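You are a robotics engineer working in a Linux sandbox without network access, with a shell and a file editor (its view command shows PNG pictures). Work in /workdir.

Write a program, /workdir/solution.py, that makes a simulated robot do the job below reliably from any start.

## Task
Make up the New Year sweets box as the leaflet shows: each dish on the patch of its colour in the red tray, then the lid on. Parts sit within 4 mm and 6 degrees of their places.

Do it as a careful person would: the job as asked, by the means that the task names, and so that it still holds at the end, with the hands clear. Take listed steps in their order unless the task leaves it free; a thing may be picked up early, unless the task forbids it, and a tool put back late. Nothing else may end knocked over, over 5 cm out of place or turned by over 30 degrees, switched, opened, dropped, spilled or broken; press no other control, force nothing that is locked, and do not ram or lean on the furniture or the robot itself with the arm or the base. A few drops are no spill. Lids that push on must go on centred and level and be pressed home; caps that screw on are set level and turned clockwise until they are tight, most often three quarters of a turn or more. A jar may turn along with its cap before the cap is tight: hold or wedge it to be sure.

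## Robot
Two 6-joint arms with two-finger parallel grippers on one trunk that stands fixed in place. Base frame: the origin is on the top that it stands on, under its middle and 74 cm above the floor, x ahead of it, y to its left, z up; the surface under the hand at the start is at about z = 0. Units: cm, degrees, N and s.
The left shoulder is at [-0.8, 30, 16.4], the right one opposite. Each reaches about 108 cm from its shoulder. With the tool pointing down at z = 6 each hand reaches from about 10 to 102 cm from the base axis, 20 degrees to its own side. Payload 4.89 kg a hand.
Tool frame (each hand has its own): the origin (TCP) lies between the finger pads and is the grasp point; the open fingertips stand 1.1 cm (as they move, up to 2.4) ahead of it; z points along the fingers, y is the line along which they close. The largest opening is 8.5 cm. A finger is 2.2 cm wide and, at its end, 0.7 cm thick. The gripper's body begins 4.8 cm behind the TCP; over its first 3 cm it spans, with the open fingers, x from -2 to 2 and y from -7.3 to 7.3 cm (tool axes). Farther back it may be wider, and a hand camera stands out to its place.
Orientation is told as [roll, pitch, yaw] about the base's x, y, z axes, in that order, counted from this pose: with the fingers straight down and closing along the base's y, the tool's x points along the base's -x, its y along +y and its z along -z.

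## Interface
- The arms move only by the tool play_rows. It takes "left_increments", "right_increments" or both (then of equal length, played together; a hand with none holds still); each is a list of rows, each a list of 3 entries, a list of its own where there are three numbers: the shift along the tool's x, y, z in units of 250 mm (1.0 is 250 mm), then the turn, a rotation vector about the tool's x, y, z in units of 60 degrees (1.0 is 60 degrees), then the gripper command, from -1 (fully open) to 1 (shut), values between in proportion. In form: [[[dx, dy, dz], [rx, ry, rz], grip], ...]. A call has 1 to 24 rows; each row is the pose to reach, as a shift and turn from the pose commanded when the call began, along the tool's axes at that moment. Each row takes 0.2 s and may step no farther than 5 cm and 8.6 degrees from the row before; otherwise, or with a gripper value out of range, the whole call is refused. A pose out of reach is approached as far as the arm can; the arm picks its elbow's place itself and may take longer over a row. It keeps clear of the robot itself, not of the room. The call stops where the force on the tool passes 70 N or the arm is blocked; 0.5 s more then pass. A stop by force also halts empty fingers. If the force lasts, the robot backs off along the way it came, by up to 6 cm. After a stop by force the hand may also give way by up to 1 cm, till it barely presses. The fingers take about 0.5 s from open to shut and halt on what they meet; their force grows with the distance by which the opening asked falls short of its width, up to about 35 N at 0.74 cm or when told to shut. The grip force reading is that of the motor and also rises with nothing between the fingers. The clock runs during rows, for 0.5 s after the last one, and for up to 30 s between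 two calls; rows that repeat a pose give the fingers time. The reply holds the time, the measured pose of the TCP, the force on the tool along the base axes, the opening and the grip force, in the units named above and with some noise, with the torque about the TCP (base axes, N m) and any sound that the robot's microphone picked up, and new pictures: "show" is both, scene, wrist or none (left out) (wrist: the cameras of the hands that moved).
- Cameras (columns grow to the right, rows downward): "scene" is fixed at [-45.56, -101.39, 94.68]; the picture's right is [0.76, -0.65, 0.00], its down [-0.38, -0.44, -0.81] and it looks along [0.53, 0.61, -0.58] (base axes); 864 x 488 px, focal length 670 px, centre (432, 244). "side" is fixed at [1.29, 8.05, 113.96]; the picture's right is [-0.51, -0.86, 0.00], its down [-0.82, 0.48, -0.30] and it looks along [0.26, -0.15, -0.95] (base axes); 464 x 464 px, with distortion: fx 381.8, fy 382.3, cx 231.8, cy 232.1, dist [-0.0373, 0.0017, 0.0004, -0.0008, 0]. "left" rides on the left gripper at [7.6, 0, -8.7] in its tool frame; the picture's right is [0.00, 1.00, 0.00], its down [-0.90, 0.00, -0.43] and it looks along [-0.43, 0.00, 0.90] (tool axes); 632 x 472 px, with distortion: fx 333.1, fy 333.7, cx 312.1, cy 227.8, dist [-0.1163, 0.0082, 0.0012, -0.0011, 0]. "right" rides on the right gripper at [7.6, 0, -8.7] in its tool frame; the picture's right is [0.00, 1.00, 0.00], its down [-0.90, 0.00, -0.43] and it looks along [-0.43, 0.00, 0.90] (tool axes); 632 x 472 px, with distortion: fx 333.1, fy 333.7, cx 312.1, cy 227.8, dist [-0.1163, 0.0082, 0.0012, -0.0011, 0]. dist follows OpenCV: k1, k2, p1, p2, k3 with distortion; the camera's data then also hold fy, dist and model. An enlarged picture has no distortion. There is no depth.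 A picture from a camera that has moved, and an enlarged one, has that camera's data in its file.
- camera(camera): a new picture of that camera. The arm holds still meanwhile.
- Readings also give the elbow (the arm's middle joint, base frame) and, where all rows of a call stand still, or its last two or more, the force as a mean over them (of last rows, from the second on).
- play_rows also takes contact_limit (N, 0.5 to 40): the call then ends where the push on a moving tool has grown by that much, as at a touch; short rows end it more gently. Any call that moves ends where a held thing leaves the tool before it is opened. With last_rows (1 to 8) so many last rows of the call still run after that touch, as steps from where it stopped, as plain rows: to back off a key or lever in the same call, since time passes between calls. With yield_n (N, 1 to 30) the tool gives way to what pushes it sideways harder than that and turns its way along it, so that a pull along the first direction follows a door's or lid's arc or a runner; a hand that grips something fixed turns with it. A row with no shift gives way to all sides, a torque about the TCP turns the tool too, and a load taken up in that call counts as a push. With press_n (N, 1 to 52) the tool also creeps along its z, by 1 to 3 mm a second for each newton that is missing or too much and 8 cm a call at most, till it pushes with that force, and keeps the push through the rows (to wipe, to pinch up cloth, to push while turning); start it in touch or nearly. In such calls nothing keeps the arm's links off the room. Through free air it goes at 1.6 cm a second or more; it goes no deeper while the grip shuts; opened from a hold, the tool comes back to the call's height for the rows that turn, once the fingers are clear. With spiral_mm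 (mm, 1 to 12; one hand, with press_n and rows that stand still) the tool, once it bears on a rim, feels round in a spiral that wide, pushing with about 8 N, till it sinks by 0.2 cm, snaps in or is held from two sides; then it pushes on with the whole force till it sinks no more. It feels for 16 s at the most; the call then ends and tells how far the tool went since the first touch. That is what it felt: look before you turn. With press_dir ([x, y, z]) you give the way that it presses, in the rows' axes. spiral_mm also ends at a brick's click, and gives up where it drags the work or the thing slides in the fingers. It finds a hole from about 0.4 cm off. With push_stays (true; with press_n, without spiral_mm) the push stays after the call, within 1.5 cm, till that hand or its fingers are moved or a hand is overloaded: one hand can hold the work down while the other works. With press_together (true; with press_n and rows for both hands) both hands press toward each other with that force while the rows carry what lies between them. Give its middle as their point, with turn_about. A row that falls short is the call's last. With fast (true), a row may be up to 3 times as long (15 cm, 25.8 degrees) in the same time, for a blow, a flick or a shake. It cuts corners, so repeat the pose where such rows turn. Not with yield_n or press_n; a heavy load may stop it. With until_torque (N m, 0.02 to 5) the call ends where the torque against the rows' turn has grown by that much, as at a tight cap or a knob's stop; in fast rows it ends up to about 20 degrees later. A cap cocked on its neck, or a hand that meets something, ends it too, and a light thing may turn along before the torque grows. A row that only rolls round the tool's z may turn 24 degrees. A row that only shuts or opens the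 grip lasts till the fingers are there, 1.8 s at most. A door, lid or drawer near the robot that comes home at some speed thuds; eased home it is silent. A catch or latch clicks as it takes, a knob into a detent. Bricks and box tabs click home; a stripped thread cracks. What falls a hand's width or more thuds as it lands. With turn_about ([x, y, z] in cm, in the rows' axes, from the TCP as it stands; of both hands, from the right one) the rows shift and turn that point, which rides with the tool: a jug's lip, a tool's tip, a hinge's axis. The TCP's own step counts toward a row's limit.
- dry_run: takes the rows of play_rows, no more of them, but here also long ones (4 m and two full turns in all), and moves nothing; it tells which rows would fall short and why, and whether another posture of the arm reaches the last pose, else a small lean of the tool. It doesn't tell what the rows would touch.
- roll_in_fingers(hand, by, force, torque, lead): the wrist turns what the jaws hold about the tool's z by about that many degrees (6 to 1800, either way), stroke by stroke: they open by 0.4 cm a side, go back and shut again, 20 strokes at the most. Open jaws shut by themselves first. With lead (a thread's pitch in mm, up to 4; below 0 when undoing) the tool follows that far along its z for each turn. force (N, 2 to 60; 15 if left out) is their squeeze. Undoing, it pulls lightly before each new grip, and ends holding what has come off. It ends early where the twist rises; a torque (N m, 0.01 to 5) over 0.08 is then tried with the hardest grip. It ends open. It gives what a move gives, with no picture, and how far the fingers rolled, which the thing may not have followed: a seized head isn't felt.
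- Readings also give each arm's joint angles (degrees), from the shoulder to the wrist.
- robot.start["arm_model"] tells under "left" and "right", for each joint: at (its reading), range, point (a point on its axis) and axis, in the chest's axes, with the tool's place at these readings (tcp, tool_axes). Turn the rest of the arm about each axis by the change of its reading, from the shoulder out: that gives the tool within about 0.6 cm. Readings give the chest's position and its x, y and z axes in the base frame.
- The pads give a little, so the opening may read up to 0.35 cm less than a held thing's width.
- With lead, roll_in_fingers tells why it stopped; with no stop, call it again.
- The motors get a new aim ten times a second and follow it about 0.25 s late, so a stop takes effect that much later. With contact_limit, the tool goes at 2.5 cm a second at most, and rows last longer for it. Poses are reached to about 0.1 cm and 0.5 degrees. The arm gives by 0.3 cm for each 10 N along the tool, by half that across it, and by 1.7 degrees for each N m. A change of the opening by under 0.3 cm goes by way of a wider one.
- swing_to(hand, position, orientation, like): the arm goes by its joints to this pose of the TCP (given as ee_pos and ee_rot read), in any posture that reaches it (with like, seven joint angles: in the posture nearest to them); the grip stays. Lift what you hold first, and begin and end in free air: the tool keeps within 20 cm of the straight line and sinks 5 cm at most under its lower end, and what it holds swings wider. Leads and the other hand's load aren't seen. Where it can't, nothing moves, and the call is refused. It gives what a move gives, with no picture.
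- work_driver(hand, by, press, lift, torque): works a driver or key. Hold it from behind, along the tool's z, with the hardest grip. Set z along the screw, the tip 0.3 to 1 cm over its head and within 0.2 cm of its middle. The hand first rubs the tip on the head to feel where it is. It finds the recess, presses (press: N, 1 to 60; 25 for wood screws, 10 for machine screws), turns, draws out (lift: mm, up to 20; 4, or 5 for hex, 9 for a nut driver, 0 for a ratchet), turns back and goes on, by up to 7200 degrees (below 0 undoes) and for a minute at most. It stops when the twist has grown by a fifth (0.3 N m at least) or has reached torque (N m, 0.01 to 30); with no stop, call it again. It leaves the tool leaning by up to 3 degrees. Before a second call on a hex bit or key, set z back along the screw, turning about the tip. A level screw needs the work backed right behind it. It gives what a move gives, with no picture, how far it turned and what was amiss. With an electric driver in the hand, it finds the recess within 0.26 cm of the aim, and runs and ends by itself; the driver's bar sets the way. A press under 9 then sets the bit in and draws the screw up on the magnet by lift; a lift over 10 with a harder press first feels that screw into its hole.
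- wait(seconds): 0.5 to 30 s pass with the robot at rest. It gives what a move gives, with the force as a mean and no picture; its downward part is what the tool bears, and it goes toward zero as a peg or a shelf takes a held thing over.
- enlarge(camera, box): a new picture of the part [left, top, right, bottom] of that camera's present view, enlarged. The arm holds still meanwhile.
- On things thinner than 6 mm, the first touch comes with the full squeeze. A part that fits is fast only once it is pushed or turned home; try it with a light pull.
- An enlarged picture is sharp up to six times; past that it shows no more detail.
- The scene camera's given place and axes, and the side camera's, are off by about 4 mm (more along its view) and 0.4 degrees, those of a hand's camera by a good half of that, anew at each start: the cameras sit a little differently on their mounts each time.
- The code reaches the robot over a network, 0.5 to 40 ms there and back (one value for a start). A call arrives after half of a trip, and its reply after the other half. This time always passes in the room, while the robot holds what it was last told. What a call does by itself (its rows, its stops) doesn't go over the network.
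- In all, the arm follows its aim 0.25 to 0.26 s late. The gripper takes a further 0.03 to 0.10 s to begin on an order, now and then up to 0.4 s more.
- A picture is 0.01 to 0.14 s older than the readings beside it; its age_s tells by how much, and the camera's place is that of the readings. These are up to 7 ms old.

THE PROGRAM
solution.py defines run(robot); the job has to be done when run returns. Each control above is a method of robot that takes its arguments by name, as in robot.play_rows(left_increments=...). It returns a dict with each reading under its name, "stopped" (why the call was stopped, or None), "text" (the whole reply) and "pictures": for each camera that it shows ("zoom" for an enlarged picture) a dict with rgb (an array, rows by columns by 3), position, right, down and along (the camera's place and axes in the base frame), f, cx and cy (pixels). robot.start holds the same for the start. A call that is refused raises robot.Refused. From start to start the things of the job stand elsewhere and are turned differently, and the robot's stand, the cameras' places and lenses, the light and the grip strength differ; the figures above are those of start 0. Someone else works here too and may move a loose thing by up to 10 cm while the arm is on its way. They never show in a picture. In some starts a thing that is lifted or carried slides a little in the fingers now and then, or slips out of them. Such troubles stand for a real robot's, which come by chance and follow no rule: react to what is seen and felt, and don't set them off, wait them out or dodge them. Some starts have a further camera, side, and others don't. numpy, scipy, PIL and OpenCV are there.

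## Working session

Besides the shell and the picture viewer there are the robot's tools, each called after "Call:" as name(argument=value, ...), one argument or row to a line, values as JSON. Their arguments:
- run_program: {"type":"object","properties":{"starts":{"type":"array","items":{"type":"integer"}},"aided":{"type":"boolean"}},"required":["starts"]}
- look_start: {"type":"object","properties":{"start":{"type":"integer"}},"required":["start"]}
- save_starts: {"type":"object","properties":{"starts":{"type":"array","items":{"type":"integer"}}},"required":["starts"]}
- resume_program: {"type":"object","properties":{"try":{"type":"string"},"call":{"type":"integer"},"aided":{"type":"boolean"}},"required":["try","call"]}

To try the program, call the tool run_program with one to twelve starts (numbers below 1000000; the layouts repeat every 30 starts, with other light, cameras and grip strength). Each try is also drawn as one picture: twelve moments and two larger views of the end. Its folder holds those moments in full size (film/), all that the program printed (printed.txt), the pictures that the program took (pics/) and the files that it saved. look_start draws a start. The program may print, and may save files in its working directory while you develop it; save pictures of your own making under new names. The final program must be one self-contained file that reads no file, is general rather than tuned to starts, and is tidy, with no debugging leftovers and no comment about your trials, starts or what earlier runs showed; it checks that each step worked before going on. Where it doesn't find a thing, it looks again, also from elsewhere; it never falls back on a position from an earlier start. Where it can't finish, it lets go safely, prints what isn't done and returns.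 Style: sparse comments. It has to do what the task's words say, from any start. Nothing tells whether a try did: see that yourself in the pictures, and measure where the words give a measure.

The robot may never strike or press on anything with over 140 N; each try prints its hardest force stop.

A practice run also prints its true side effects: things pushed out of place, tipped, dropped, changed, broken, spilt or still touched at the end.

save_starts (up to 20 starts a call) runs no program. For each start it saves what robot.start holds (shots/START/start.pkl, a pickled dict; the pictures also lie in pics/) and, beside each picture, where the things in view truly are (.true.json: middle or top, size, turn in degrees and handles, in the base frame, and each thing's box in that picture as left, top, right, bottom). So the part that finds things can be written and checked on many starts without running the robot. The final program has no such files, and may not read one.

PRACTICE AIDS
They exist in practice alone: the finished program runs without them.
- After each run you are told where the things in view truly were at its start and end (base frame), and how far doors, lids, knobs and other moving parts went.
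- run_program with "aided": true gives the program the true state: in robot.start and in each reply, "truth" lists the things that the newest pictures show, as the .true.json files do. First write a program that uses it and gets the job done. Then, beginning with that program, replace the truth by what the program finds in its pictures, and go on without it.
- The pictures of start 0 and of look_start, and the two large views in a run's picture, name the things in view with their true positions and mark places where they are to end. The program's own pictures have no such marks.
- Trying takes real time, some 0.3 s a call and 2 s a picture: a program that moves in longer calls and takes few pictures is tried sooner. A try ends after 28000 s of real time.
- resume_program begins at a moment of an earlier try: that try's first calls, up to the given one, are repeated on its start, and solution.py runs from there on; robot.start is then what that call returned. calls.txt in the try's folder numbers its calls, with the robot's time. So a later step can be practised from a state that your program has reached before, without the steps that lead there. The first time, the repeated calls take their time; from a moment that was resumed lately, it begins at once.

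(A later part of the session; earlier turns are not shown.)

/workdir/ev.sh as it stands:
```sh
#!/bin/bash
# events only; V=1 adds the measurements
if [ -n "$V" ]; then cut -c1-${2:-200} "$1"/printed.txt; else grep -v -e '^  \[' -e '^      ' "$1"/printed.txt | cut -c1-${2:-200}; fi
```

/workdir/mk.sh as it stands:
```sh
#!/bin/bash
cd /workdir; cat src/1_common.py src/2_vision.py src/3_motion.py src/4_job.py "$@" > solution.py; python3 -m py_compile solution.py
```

```bash
cd /workdir && ./mk.sh src/dev.py; (while true; do echo $(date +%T) $(free -m | sed -n 2p) $(ps -eo rss,comm --sort=-rss | head -9 | tail -8 | awk '{printf "%d ", $1/1024}'); sleep 60; done > /tmp/mem.log 2>&1 &) ; echo ok
```

```text
ok
```

Call:
run_program(
  starts=[1,2,8,17],
  aided=true,
)

```text
start 1: the program ran to its end; ended at 495 s after 273 calls; force stops 0; side effects: none; picture: runs/021_start1/film.png
truly, at the start (base frame, cm): pink petal dish middle [23.8, -21.0, 1.9], turned 178.0 degrees; yellow petal dish middle [11.2, 26.7, 1.9], turned -122.0 degrees; green petal dish middle [43.2, 22.3, 1.9], turned 125.0 degrees; blue petal dish middle [25.1, -40.4, 1.9], turned 104.0 degrees; purple petal dish middle [28.8, 24.7, 1.9], turned -130.0 degrees; round centre dish middle [42.3, 35.8, 1.9], turned 126.0 degrees; gift tray lid middle [51.6, -31.8, 3.6], turned 92.0 degrees; leaflet middle [61.2, 3.2, 13.3], turned -88.0 degrees
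truly, at the end (base frame, cm): pink petal dish middle [37.9, 2.0, 2.5], turned 0.0 degrees; yellow petal dish middle [33.8, 7.6, 2.5], turned 72.0 degrees; green petal dish middle [27.2, 5.5, 2.5], turned 144.0 degrees; blue petal dish middle [27.3, -1.5, 2.5], turned -144.0 degrees; purple petal dish middle [33.8, -3.6, 2.5], turned -72.0 degrees; round centre dish middle [32.0, 2.0, 2.5], turned 126.0 degrees; gift tray lid middle [32.1, 2.0, 4.2], turned 92.0 degrees
  0.6 ] yaw 144.3 tilt 0.0  off seat 0.02 0.2  ERR [0.   0.05 0.  ] yaw 0.3 tilt 0.0/0
      saw pink [37.99  1.97  0.6 ] yaw 0.2 tilt 0.0  off seat 0.06 0.0  ERR [ 0.01 -0.03  0.  ] yaw 0.2 tilt 0.0/0
      saw purple [33.87 -3.7   0.6 ] yaw -72.2 tilt 0.0  off seat 0.01 0.3  ERR [ 0.04 -0.02 -0.  ] yaw -0.2 tilt 0.0/0
      saw yellow [33.83  7.73  0.6 ] yaw 72.0 tilt 0.0  off seat 0.02 0.1  ERR [0.01 0.05 0.  ] yaw 0.0 tilt 0.0/0
pick ['lid'] t=436
  [60] t=453 call 247 look right advance/pick/confirm [ 51.7 -32.   15.1] gap 5.09
      saw lid [ 51.59 -31.8    0.  ] yaw 0.0 tilt 0.0  off seat 39.07 0.0  ERR [-0.01  0.    0.  ] yaw -0.0 tilt 0.0/0
  [61] t=455 call 249 look right advance/pick/confirm [ 51.6 -31.7   9.9] gap 5.06
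      saw lid [ 51.62 -31.79   0.  ] yaw 0.0 tilt 0.0  off seat 39.07 0.0  ERR [0.02 0.01 0.  ] yaw -0.0 tilt 0.0/0
place ['right', 'lid'] t=462
  [62] t=463 call 254 look right advance/place/measure_hold [ 51.6 -31.8   8.8] gap 2.8
      held lid change [-0.02 -0.02  0.02] 2.1 vs seat [33.79 19.48  0.65] yaw -0.0 tilt 1.9 tray [32.01  2.  ] 0.1  ERR [-0.17  0.05  0.05] yaw 0.0 tilt 1.9/0
insert ['right', 'lid'] t=470
  [63] t=470 call 259 look right place/insert/measure_hold [32.3  2.  13.2] gap 2.8
      held lid change [-0.02  0.04  0.05] 1.0 vs seat [ 0.03 -0.01  5.09] yaw -0.0 tilt 1.1 tray [32.04  2.  ] 0.4  ERR [ 0.   -0.03  0.09] yaw 0.0 tilt 1.1/2
  [64] t=477 call 264 look right place/insert/measure_hold [32.2  2.  10.6] gap 2.8
      held lid change [ 0.03 -0.02  0.01] 0.1 vs seat [-0.01 -0.04  2.53] yaw -0.0 tilt 0.2 tray [32.04  1.99] 0.4  ERR [-0.09 -0.01  0.03] yaw 0.0 tilt 0.2/1
      touch right to [32.2   1.99  8.12] at [32.16  2.02  8.22] ['contact_limit'] F [0.1, 0.0, -1.7] M [0.01, -0.04, -0.01] gap 2.8 stopped in row 7 (right hand): the force on the tool changed by as muc []
    play right to [32.16  2.02  8.22] at [32.15  2.    8.18] ['press_n', 'yield_n'] F [-1.4, -0.7, 6.6] M [-0.03, 0.05, 0.0] gap 2.8  []
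    play right to [32.15  2.    8.18] at [32.15  2.    8.18] ['press_n', 'yield_n'] F [1.4, -0.9, 12.3] M [-0.07, 0.02, 0.01] gap 2.8  []
    play right to [32.32  2.02 15.68] at [32.28  2.03 15.15] [] F [-0.6, -0.6, 0.4] M [0.02, -0.02, 0.03] gap 3.55  []
  [65] t=488 call 271 look right work/advance/place [32.3  2.  15.2] gap 3.55
      saw lid [32.04  1.94  0.6 ] yaw -90.3 tilt 0.0  off seat 0.04 0.0  ERR [-0.06 -0.06  0.  ] yaw 0.0 tilt 0.0/0
The sweets box is made up.
real 879 s cpu 153 s looks 66

start 2: the program ran to its end; ended at 512 s after 287 calls; force stops 0; side effects: none; picture: runs/021_start2/film.png
truly, at the start (base frame, cm): pink petal dish middle [10.2, -13.2, 1.9], turned 135.0 degrees; yellow petal dish middle [20.0, 34.6, 1.9], turned -70.0 degrees; green petal dish middle [37.4, 30.1, 1.9], turned 74.0 degrees; blue petal dish middle [23.7, -27.9, 1.9], turned -95.0 degrees; purple petal dish middle [31.8, 20.8, 1.9], turned 98.0 degrees; round centre dish middle [7.6, 13.5, 1.9], turned 74.0 degrees; gift tray lid middle [40.9, -30.7, 3.6], turned -90.0 degrees; leaflet middle [62.4, -3.0, 13.3], turned -90.0 degrees; round gift tray middle [32.0, -3.0, 1.1], turned -90.0 degrees
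truly, at the end (base frame, cm): pink petal dish middle [37.9, -3.0, 2.5], turned 0.0 degrees; yellow petal dish middle [33.9, 2.6, 2.5], turned 72.0 degrees; green petal dish middle [27.2, 0.4, 2.5], turned 144.0 degrees; blue petal dish middle [27.3, -6.5, 2.5], turned -144.0 degrees; purple petal dish middle [33.7, -8.6, 2.5], turned -72.0 degrees; round centre dish middle [32.0, -3.1, 2.5], turned 74.0 degrees; gift tray lid middle [32.1, -3.1, 4.2], turned -91.0 degrees
7  ERR [-0.1   0.02  0.  ] yaw 0.5 tilt 0.0/0
      saw centre [31.97 -3.07  0.6 ] yaw -89.9 tilt 0.0  off seat 0.08 0.0  ERR [-0.03  0.03  0.  ] yaw -0.0 tilt 0.0/0
      saw green [27.11  0.51  0.6 ] yaw 143.6 tilt 0.0  off seat 0.06 0.2  ERR [-0.02  0.05  0.  ] yaw -0.4 tilt 0.0/0
      saw pink [37.99 -3.02  0.6 ] yaw 0.1 tilt 0.0  off seat 0.01 0.3  ERR [ 0.   -0.02  0.  ] yaw 0.1 tilt 0.0/0
      saw purple [33.74 -8.71  0.6 ] yaw -72.5 tilt 0.0  off seat 0.07 0.3  ERR [ 0.01 -0.03  0.  ] yaw -0.5 tilt 0.0/0
      saw yellow [33.9   2.73  0.6 ] yaw 71.7 tilt 0.0  off seat 0.05 0.0  ERR [-0.02  0.05  0.  ] yaw -0.3 tilt 0.0/0
pick ['lid'] t=458
  [63] t=475 call 264 look right advance/pick/confirm [ 40.9 -30.6  15. ] gap 5.13
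      saw lid [ 40.78 -30.63   0.  ] yaw 0.0 tilt 0.0  off seat 29.01 0.0  ERR [-0.12  0.07  0.  ] yaw 0.0 tilt 0.0/0
  [64] t=478 call 266 look right advance/pick/confirm [ 40.8 -30.6   9.9] gap 5.13
      saw lid [ 40.78 -30.65  -0.  ] yaw 0.0 tilt 0.0  off seat 29.03 0.0  ERR [-0.12  0.05 -0.  ] yaw 0.0 tilt 0.0/0
place ['right', 'lid'] t=484
  [65] t=485 call 271 look right advance/place/measure_hold [ 40.7 -30.7   8.9] gap 2.8
      held lid change [-0.06  0.16 -0.01] 1.2 vs seat [27.63  8.81  0.65] yaw 0.0 tilt 0.8 tray [31.98 -2.99] -0.2  ERR [-0.17  0.09  0.05] yaw 0.0 tilt 0.8/0
insert ['right', 'lid'] t=491
  [66] t=491 call 275 look right place/insert/measure_hold [31.9 -3.  13.2] gap 2.8
      held lid change [ 0.04 -0.03 -0.02] 0.2 vs seat [-0.01 -0.01  5.01] yaw -0.0 tilt 0.2 tray [31.94 -3.02] -0.2  ERR [-0.18 -0.02  0.01] yaw 0.0 tilt 0.2/1
  [67] t=495 call 278 look right place/insert/measure_hold [32.  -3.  10.8] gap 2.8
      held lid change [-0.01  0.    0.  ] 0.0 vs seat [-0.01  0.03  2.54] yaw 0.0 tilt 0.2 tray [31.97 -3.01] -0.2  ERR [-0.09  0.01  0.04] yaw 0.0 tilt 0.2/1
    play right to [31.98 -3.09  8.26] at [31.97 -3.11  8.25] ['press_n', 'yield_n'] F [-0.2, 0.6, 3.6] M [-0.16, -0.01, 0.05] gap 2.8  []
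    play right to [31.97 -3.11  8.25] at [31.96 -3.11  8.25] ['press_n', 'yield_n'] F [-0.3, -1.0, 13.9] M [-0.18, -0.02, 0.01] gap 2.8  []
    play right to [32.03 -3.17 15.75] at [31.98 -3.31 15.19] [] F [-0.6, 0.5, -0.9] M [0.0, -0.03, 0.01] gap 3.61  []
  [68] t=505 call 285 look right work/advance/place [32.  -3.3 15.2] gap 3.61
      saw lid [32.   -3.12  0.6 ] yaw -90.1 tilt 0.0  off seat 0.10 0.0  ERR [-0.1  -0.02  0.  ] yaw 0.0 tilt 0.0/0
The sweets box is made up.
real 919 s cpu 161 s looks 69

start 8: the program ran to its end; ended at 520 s after 279 calls; force stops 0; side effects: none; picture: runs/021_start8/film.png
truly, at the start (base frame, cm): pink petal dish middle [12.5, -25.1, 1.9], turned -16.0 degrees; yellow petal dish middle [23.5, 22.1, 1.9], turned 155.0 degrees; green petal dish middle [37.9, 11.5, 1.9], turned -104.0 degrees; blue petal dish middle [19.9, -42.9, 1.9], turned -172.0 degrees; purple petal dish middle [48.5, 22.6, 1.9], turned -44.0 degrees; round centre dish middle [32.7, 36.9, 1.9], turned -136.0 degrees; gift tray lid middle [41.9, -31.7, 3.6], turned -88.0 degrees; leaflet middle [62.4, -8.0, 13.3], turned -90.0 degrees; matcha biscuit pack middle [34.2, -85.9, 1.1], turned -84.0 degrees; round gift tray middle [32.0, -8.0, 1.1], turned -90.0 degrees; matcha biscuit pack middle [45.3, -85.8, 1.1], turned -99.0 degrees; strawberry biscuit pack middle [23.6, -85.6, 1.1], turned -79.0 degrees
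truly, at the end (base frame, cm): pink petal dish middle [37.9, -8.0, 2.5], turned -1.0 degrees; yellow petal dish middle [33.9, -2.5, 2.5], turned 72.0 degrees; green petal dish middle [27.2, -4.6, 2.5], turned 143.0 degrees; blue petal dish middle [27.3, -11.5, 2.5], turned -144.0 degrees; purple petal dish middle [33.8, -13.6, 2.5], turned -72.0 degrees; round centre dish middle [32.0, -8.1, 2.5], turned -135.0 degrees; gift tray lid middle [32.1, -8.0, 4.2], turned -88.0 degrees
ERR [-0.07 -0.09  0.  ] yaw 0.3 tilt 0.0/0
      saw centre [32.01 -8.09  0.6 ] yaw -89.9 tilt 0.0  off seat 0.06 0.0  ERR [0.01 0.01 0.  ] yaw 0.0 tilt 0.0/0
      saw green [27.08 -4.53  0.6 ] yaw 143.3 tilt 0.0  off seat 0.03 0.6  ERR [-0.05  0.02  0.  ] yaw 0.3 tilt 0.0/0
      saw pink [37.97 -8.    0.6 ] yaw -0.5 tilt 0.0  off seat 0.06 0.4  ERR [-0.02 -0.    0.  ] yaw 0.5 tilt 0.0/0
      saw purple [ 33.79 -13.76   0.6 ] yaw -72.6 tilt 0.0  off seat 0.02 0.5  ERR [-0.04 -0.08  0.  ] yaw -0.6 tilt 0.0/0
      saw yellow [33.87 -2.4   0.6 ] yaw 72.0 tilt 0.0  off seat 0.06 0.0  ERR [-0.06  0.02  0.  ] yaw -0.0 tilt 0.0/0
pick ['lid'] t=472
  [60] t=483 call 256 look right advance/pick/confirm [ 41.9 -31.6  15.1] gap 5.11
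      saw lid [ 41.89 -31.71   0.  ] yaw 0.0 tilt 0.0  off seat 25.66 0.0  ERR [-0.01 -0.01  0.  ] yaw 0.0 tilt 0.0/0
  [61] t=487 call 258 look right advance/pick/confirm [ 41.8 -31.7   9.8] gap 5.11
      saw lid [ 41.89 -31.63   0.  ] yaw 0.0 tilt 0.0  off seat 25.59 0.0  ERR [-0.01  0.07  0.  ] yaw 0.0 tilt 0.0/0
place ['right', 'lid'] t=493
  [62] t=494 call 263 look right advance/place/measure_hold [ 41.9 -31.6   8.8] gap 2.82
      held lid change [ 0.   -0.06  0.08] 0.4 vs seat [23.6   9.88  0.63] yaw 0.0 tilt 0.4 tray [31.96 -8.05] -0.1  ERR [-0.08 -0.05  0.03] yaw -0.0 tilt 0.4/0
insert ['right', 'lid'] t=499
  [63] t=499 call 267 look right place/insert/measure_hold [32.1 -8.  13.1] gap 2.82
      held lid change [-0.01 -0.    0.  ] 0.2 vs seat [-0.08  0.06  5.  ] yaw -0.0 tilt 0.5 tray [31.98 -8.07] -0.0  ERR [-0.08  0.01  0.1 ] yaw -0.0 tilt 0.5/0
  [64] t=503 call 270 look right place/insert/measure_hold [32.2 -8.1 10.6] gap 2.82
      held lid change [ 0.   -0.   -0.02] 0.1 vs seat [0.1  0.11 2.5 ] yaw 0.0 tilt 0.4 tray [31.96 -8.03] -0.0  ERR [-0.12 -0.01 -0.  ] yaw -0.0 tilt 0.4/1
    play right to [32.07 -8.02  8.18] at [32.06 -8.03  8.16] ['press_n', 'yield_n'] F [-1.4, -0.7, 4.1] M [0.03, 0.01, 0.03] gap 2.82  []
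    play right to [32.06 -8.03  8.16] at [32.06 -8.03  8.16] ['press_n', 'yield_n'] F [-0.7, -1.7, 10.7] M [0.09, -0.03, -0.01] gap 2.82  []
    play right to [32.1  -8.   15.68] at [32.01 -8.07 15.24] [] F [1.1, -0.3, 0.3] M [0.0, 0.02, -0.05] gap 3.66  []
  [65] t=514 call 277 look right work/advance/place [32.  -8.1 15.2] gap 3.66
      saw lid [31.92 -8.11  0.6 ] yaw -90.0 tilt 0.0  off seat 0.02 0.0  ERR [-0.18 -0.11  0.  ] yaw -0.0 tilt 0.0/0
The sweets box is made up.
real 948 s cpu 178 s looks 66

start 17: the program ran to its end; ended at 527 s after 294 calls; force stops 0; side effects: none; picture: runs/021_start17/film.png
truly, at the start (base frame, cm): pink petal dish middle [16.9, -8.0, 1.9], turned -93.0 degrees; yellow petal dish middle [24.6, 51.4, 1.9], turned 65.0 degrees; green petal dish middle [39.3, 31.0, 1.9], turned -142.0 degrees; blue petal dish middle [16.9, -21.9, 1.9], turned 144.0 degrees; purple petal dish middle [13.2, 9.3, 1.9], turned -9.0 degrees; round centre dish middle [26.5, 29.0, 1.9], turned 153.0 degrees; gift tray lid middle [47.3, -23.3, 3.6], turned 15.0 degrees; leaflet middle [58.5, 22.7, 13.3], turned -84.0 degrees
truly, at the end (base frame, cm): pink petal dish middle [37.8, 11.9, 2.5], turned 0.0 degrees; yellow petal dish middle [33.8, 17.6, 2.5], turned 72.0 degrees; green petal dish middle [27.3, 15.5, 2.5], turned 143.0 degrees; blue petal dish middle [27.3, 8.5, 2.5], turned -144.0 degrees; purple petal dish middle [33.8, 6.4, 2.5], turned -72.0 degrees; round centre dish middle [31.9, 12.0, 2.5], turned 153.0 degrees; gift tray lid middle [32.0, 11.8, 4.2], turned 15.0 degrees
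R [-0.06  0.02  0.  ] yaw -0.3 tilt 0.0/0
      saw centre [31.94 12.03  0.6 ] yaw -90.1 tilt 0.0  off seat 0.07 0.0  ERR [0.04 0.03 0.  ] yaw 0.0 tilt 0.0/0
      saw green [27.17 15.54  0.6 ] yaw 143.3 tilt 0.0  off seat 0.01 0.4  ERR [-0.07 -0.01  0.  ] yaw 0.3 tilt 0.0/0
      saw pink [37.92 11.91  0.6 ] yaw -0.4 tilt 0.0  off seat 0.08 0.1  ERR [ 0.04  0.01 -0.  ] yaw -0.4 tilt 0.0/0
      saw purple [33.84  6.28  0.6 ] yaw -72.1 tilt 0.0  off seat 0.03 0.2  ERR [ 0.02 -0.04  0.  ] yaw -0.1 tilt 0.0/0
      saw yellow [33.88 17.68  0.6 ] yaw 72.0 tilt 0.0  off seat 0.00 0.4  ERR [ 0.05  0.   -0.  ] yaw 0.0 tilt 0.0/0
pick ['lid'] t=468
  [61] t=485 call 267 look right advance/pick/confirm [ 47.5 -23.1  15.2] gap 5.16
      saw lid [ 47.26 -23.3    0.  ] yaw -0.0 tilt 0.0  off seat 38.45 0.0  ERR [-0.04  0.    0.  ] yaw -0.0 tilt 0.0/0
  [62] t=488 call 269 look right advance/pick/confirm [ 47.3 -23.3   9.8] gap 5.16
      saw lid [ 47.26 -23.31  -0.  ] yaw 0.0 tilt 0.0  off seat 38.46 0.0  ERR [-0.04 -0.01 -0.  ] yaw -0.0 tilt 0.0/0
place ['right', 'lid'] t=494
  [63] t=495 call 274 look right advance/place/measure_hold [ 47.2 -23.3   8.9] gap 2.79
      held lid change [-0.01  0.11 -0.04] 0.8 vs seat [35.22 15.26  0.65] yaw 0.0 tilt 0.4 tray [31.99 11.99] -0.3  ERR [0.02 0.07 0.05] yaw -0.0 tilt 0.4/0
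insert ['right', 'lid'] t=502
  [64] t=502 call 279 look right place/insert/measure_hold [31.9 12.1 13.4] gap 2.79
      held lid change [-0.    0.03  0.01] 0.2 vs seat [-0.11 -0.16  5.15] yaw 0.0 tilt 0.1 tray [32.05 12.03] -0.1  ERR [-0.02  0.04  0.05] yaw -0.0 tilt 0.1/1
  [65] t=507 call 283 look right place/insert/measure_hold [32.  11.9 10.7] gap 2.79
      held lid change [-0.02 -0.   -0.02] 0.4 vs seat [ 0.01 -0.01  2.44] yaw 0.0 tilt 0.4 tray [32.03 12.02] -0.1  ERR [-0.01  0.01  0.04] yaw -0.0 tilt 0.4/1
    play right to [32.06 11.9   8.31] at [32.04 11.86  8.29] ['press_n', 'yield_n'] F [3.1, 0.2, 3.8] M [-0.13, -0.02, -0.06] gap 2.79  []
    play right to [32.04 11.86  8.29] at [32.04 11.87  8.28] ['press_n', 'yield_n'] F [1.3, 1.1, 12.1] M [0.12, -0.04, -0.02] gap 2.79  []
    play right to [32.23 11.87 15.76] at [32.22 11.86 15.29] [] F [0.1, -0.1, 0.5] M [-0.02, -0.02, -0.05] gap 3.53  []
  [66] t=521 call 292 look right work/advance/place [32.2 11.9 15.3] gap 3.53
      saw lid [31.98 11.85  0.6 ] yaw -90.1 tilt 0.0  off seat 0.15 0.0  ERR [-0.02  0.05 -0.  ] yaw -0.0 tilt 0.0/0
The sweets box is made up.
real 937 s cpu 157 s looks 67
```

```bash
cd /workdir && cat /tmp/mem.log | tail -8; for k in 1 2 8 17; do echo == $k; ./ev.sh runs/021_start$k 150 | grep -v -e "press_n" -e '^insert' -e '^place'; done
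```

```text
20:10:27 Mem: 3987 1376 2432 13 399 2610 316 298 292 277 17 15 15 15
20:11:27 Mem: 3987 1379 2423 13 405 2607 316 298 292 277 17 15 15 15
20:12:27 Mem: 3987 1375 2428 13 405 2611 316 298 292 277 16 15 15 15
20:13:27 Mem: 3987 1379 2422 13 407 2607 316 298 293 277 17 15 15 15
20:14:27 Mem: 3987 1381 2411 13 416 2605 316 298 293 277 17 15 15 15
20:15:27 Mem: 3987 1380 2416 13 413 2606 316 298 293 277 17 15 15 15
20:16:27 Mem: 3987 1111 2665 13 433 2876 298 293 277 17 15 15 15 15
20:17:27 Mem: 3987 363 3336 13 511 3623 15 15 15 14 3 3 3 3
== 1
survey [] t=2
calibrate [] t=41
   tray [32.03  1.99]  ERR [ 0.03 -0.01 -0.  ] yaw 0.0 tilt 0.0/0 leaflet [51.95  2.76] corner [74. 62.] [array([ 0.06, -0.11, -0.23,  0.01, -0.  , -0
pick ['purple'] t=92
pick ['yellow'] t=152
slide ['yellow'] t=152
pick ['yellow'] t=174
pick ['pink'] t=235
pick ['blue'] t=286
pick ['green'] t=343
pick ['centre'] t=392
review [] t=426
inspect ['blue'] t=431
pick ['lid'] t=436
    play right to [32.32  2.02 15.68] at [32.28  2.03 15.15] [] F [-0.6, -0.6, 0.4] M [0.02, -0.02, 0.03] gap 3.55  []
The sweets box is made up.
real 879 s cpu 153 s looks 66
== 2
survey [] t=2
calibrate [] t=40
   tray [31.98 -2.99]  ERR [-0.02  0.01 -0.  ] yaw -0.1 tilt 0.0/0 leaflet [52.7  -3.19] corner [73. 57.] [array([-0.11,  0.07, -0.33, -0.12,  0.12, -
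pick ['purple'] t=88
pick ['yellow'] t=148
slide ['yellow'] t=148
pick ['yellow'] t=178
    TRAY moved by 0.52 0.7  ERR [-0.   -0.52 -0.  ] yaw -1.0 tilt 0.0/0
    TRAY moved by 0.50 0.7  ERR [-0.01 -0.03 -0.  ] yaw -0.3 tilt 0.0/0
pick ['pink'] t=234
pick ['blue'] t=289
slide ['blue'] t=289
pick ['blue'] t=312
pick ['green'] t=351
pick ['centre'] t=400
slide ['centre'] t=400
pick ['centre'] t=424
review [] t=454
pick ['lid'] t=458
    play right to [32.03 -3.17 15.75] at [31.98 -3.31 15.19] [] F [-0.6, 0.5, -0.9] M [0.0, -0.03, 0.01] gap 3.61  []
The sweets box is made up.
real 919 s cpu 161 s looks 69
== 8
survey [] t=3
calibrate [] t=44
   tray [31.98 -8.02]  ERR [-0.02 -0.02 -0.  ] yaw 0.0 tilt 0.0/0 leaflet [52.63 -8.07] corner [73. 52.] [array([-0.13,  0.31, -0.48, -0.18, -0.14, -0
pick ['purple'] t=94
pick ['yellow'] t=155
pick ['pink'] t=211
slide ['pink'] t=211
pick ['pink'] t=233
pick ['blue'] t=281
slide ['blue'] t=281
pick ['blue'] t=303
pick ['green'] t=368
pick ['centre'] t=422
review [] t=460
pick ['lid'] t=472
    play right to [32.1  -8.   15.68] at [32.01 -8.07 15.24] [] F [1.1, -0.3, 0.3] M [0.0, 0.02, -0.05] gap 3.66  []
The sweets box is made up.
real 948 s cpu 178 s looks 66
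== 17
survey [] t=2
calibrate [] t=40
   tray [32.04 12.01]  ERR [0.04 0.01 0.  ] yaw 0.0 tilt 0.0/0 leaflet [49.32 21.74] corner [74. 72.] [array([ 0.07, -0.17, -0.08, -0.15, -0.23, -0.01
pick ['purple'] t=96
pick ['yellow'] t=161
slide ['yellow'] t=161
pick ['yellow'] t=182
    play left to [33.86 17.67 11.91] at [33.84 17.83 11.43] [] F [-0.3, -0.6, -0.3] M [0.03, -0.04, 0.02] gap 6.41  []
pick ['pink'] t=225
pick ['blue'] t=277
slide ['blue'] t=277
pick ['blue'] t=301
pick ['green'] t=359
pick ['centre'] t=414
review [] t=457
pick ['lid'] t=468
    play right to [32.23 11.87 15.76] at [32.22 11.86 15.29] [] F [0.1, -0.1, 0.5] M [-0.02, -0.02, -0.05] gap 3.53  []
The sweets box is made up.
real 937 s cpu 157 s looks 67
```

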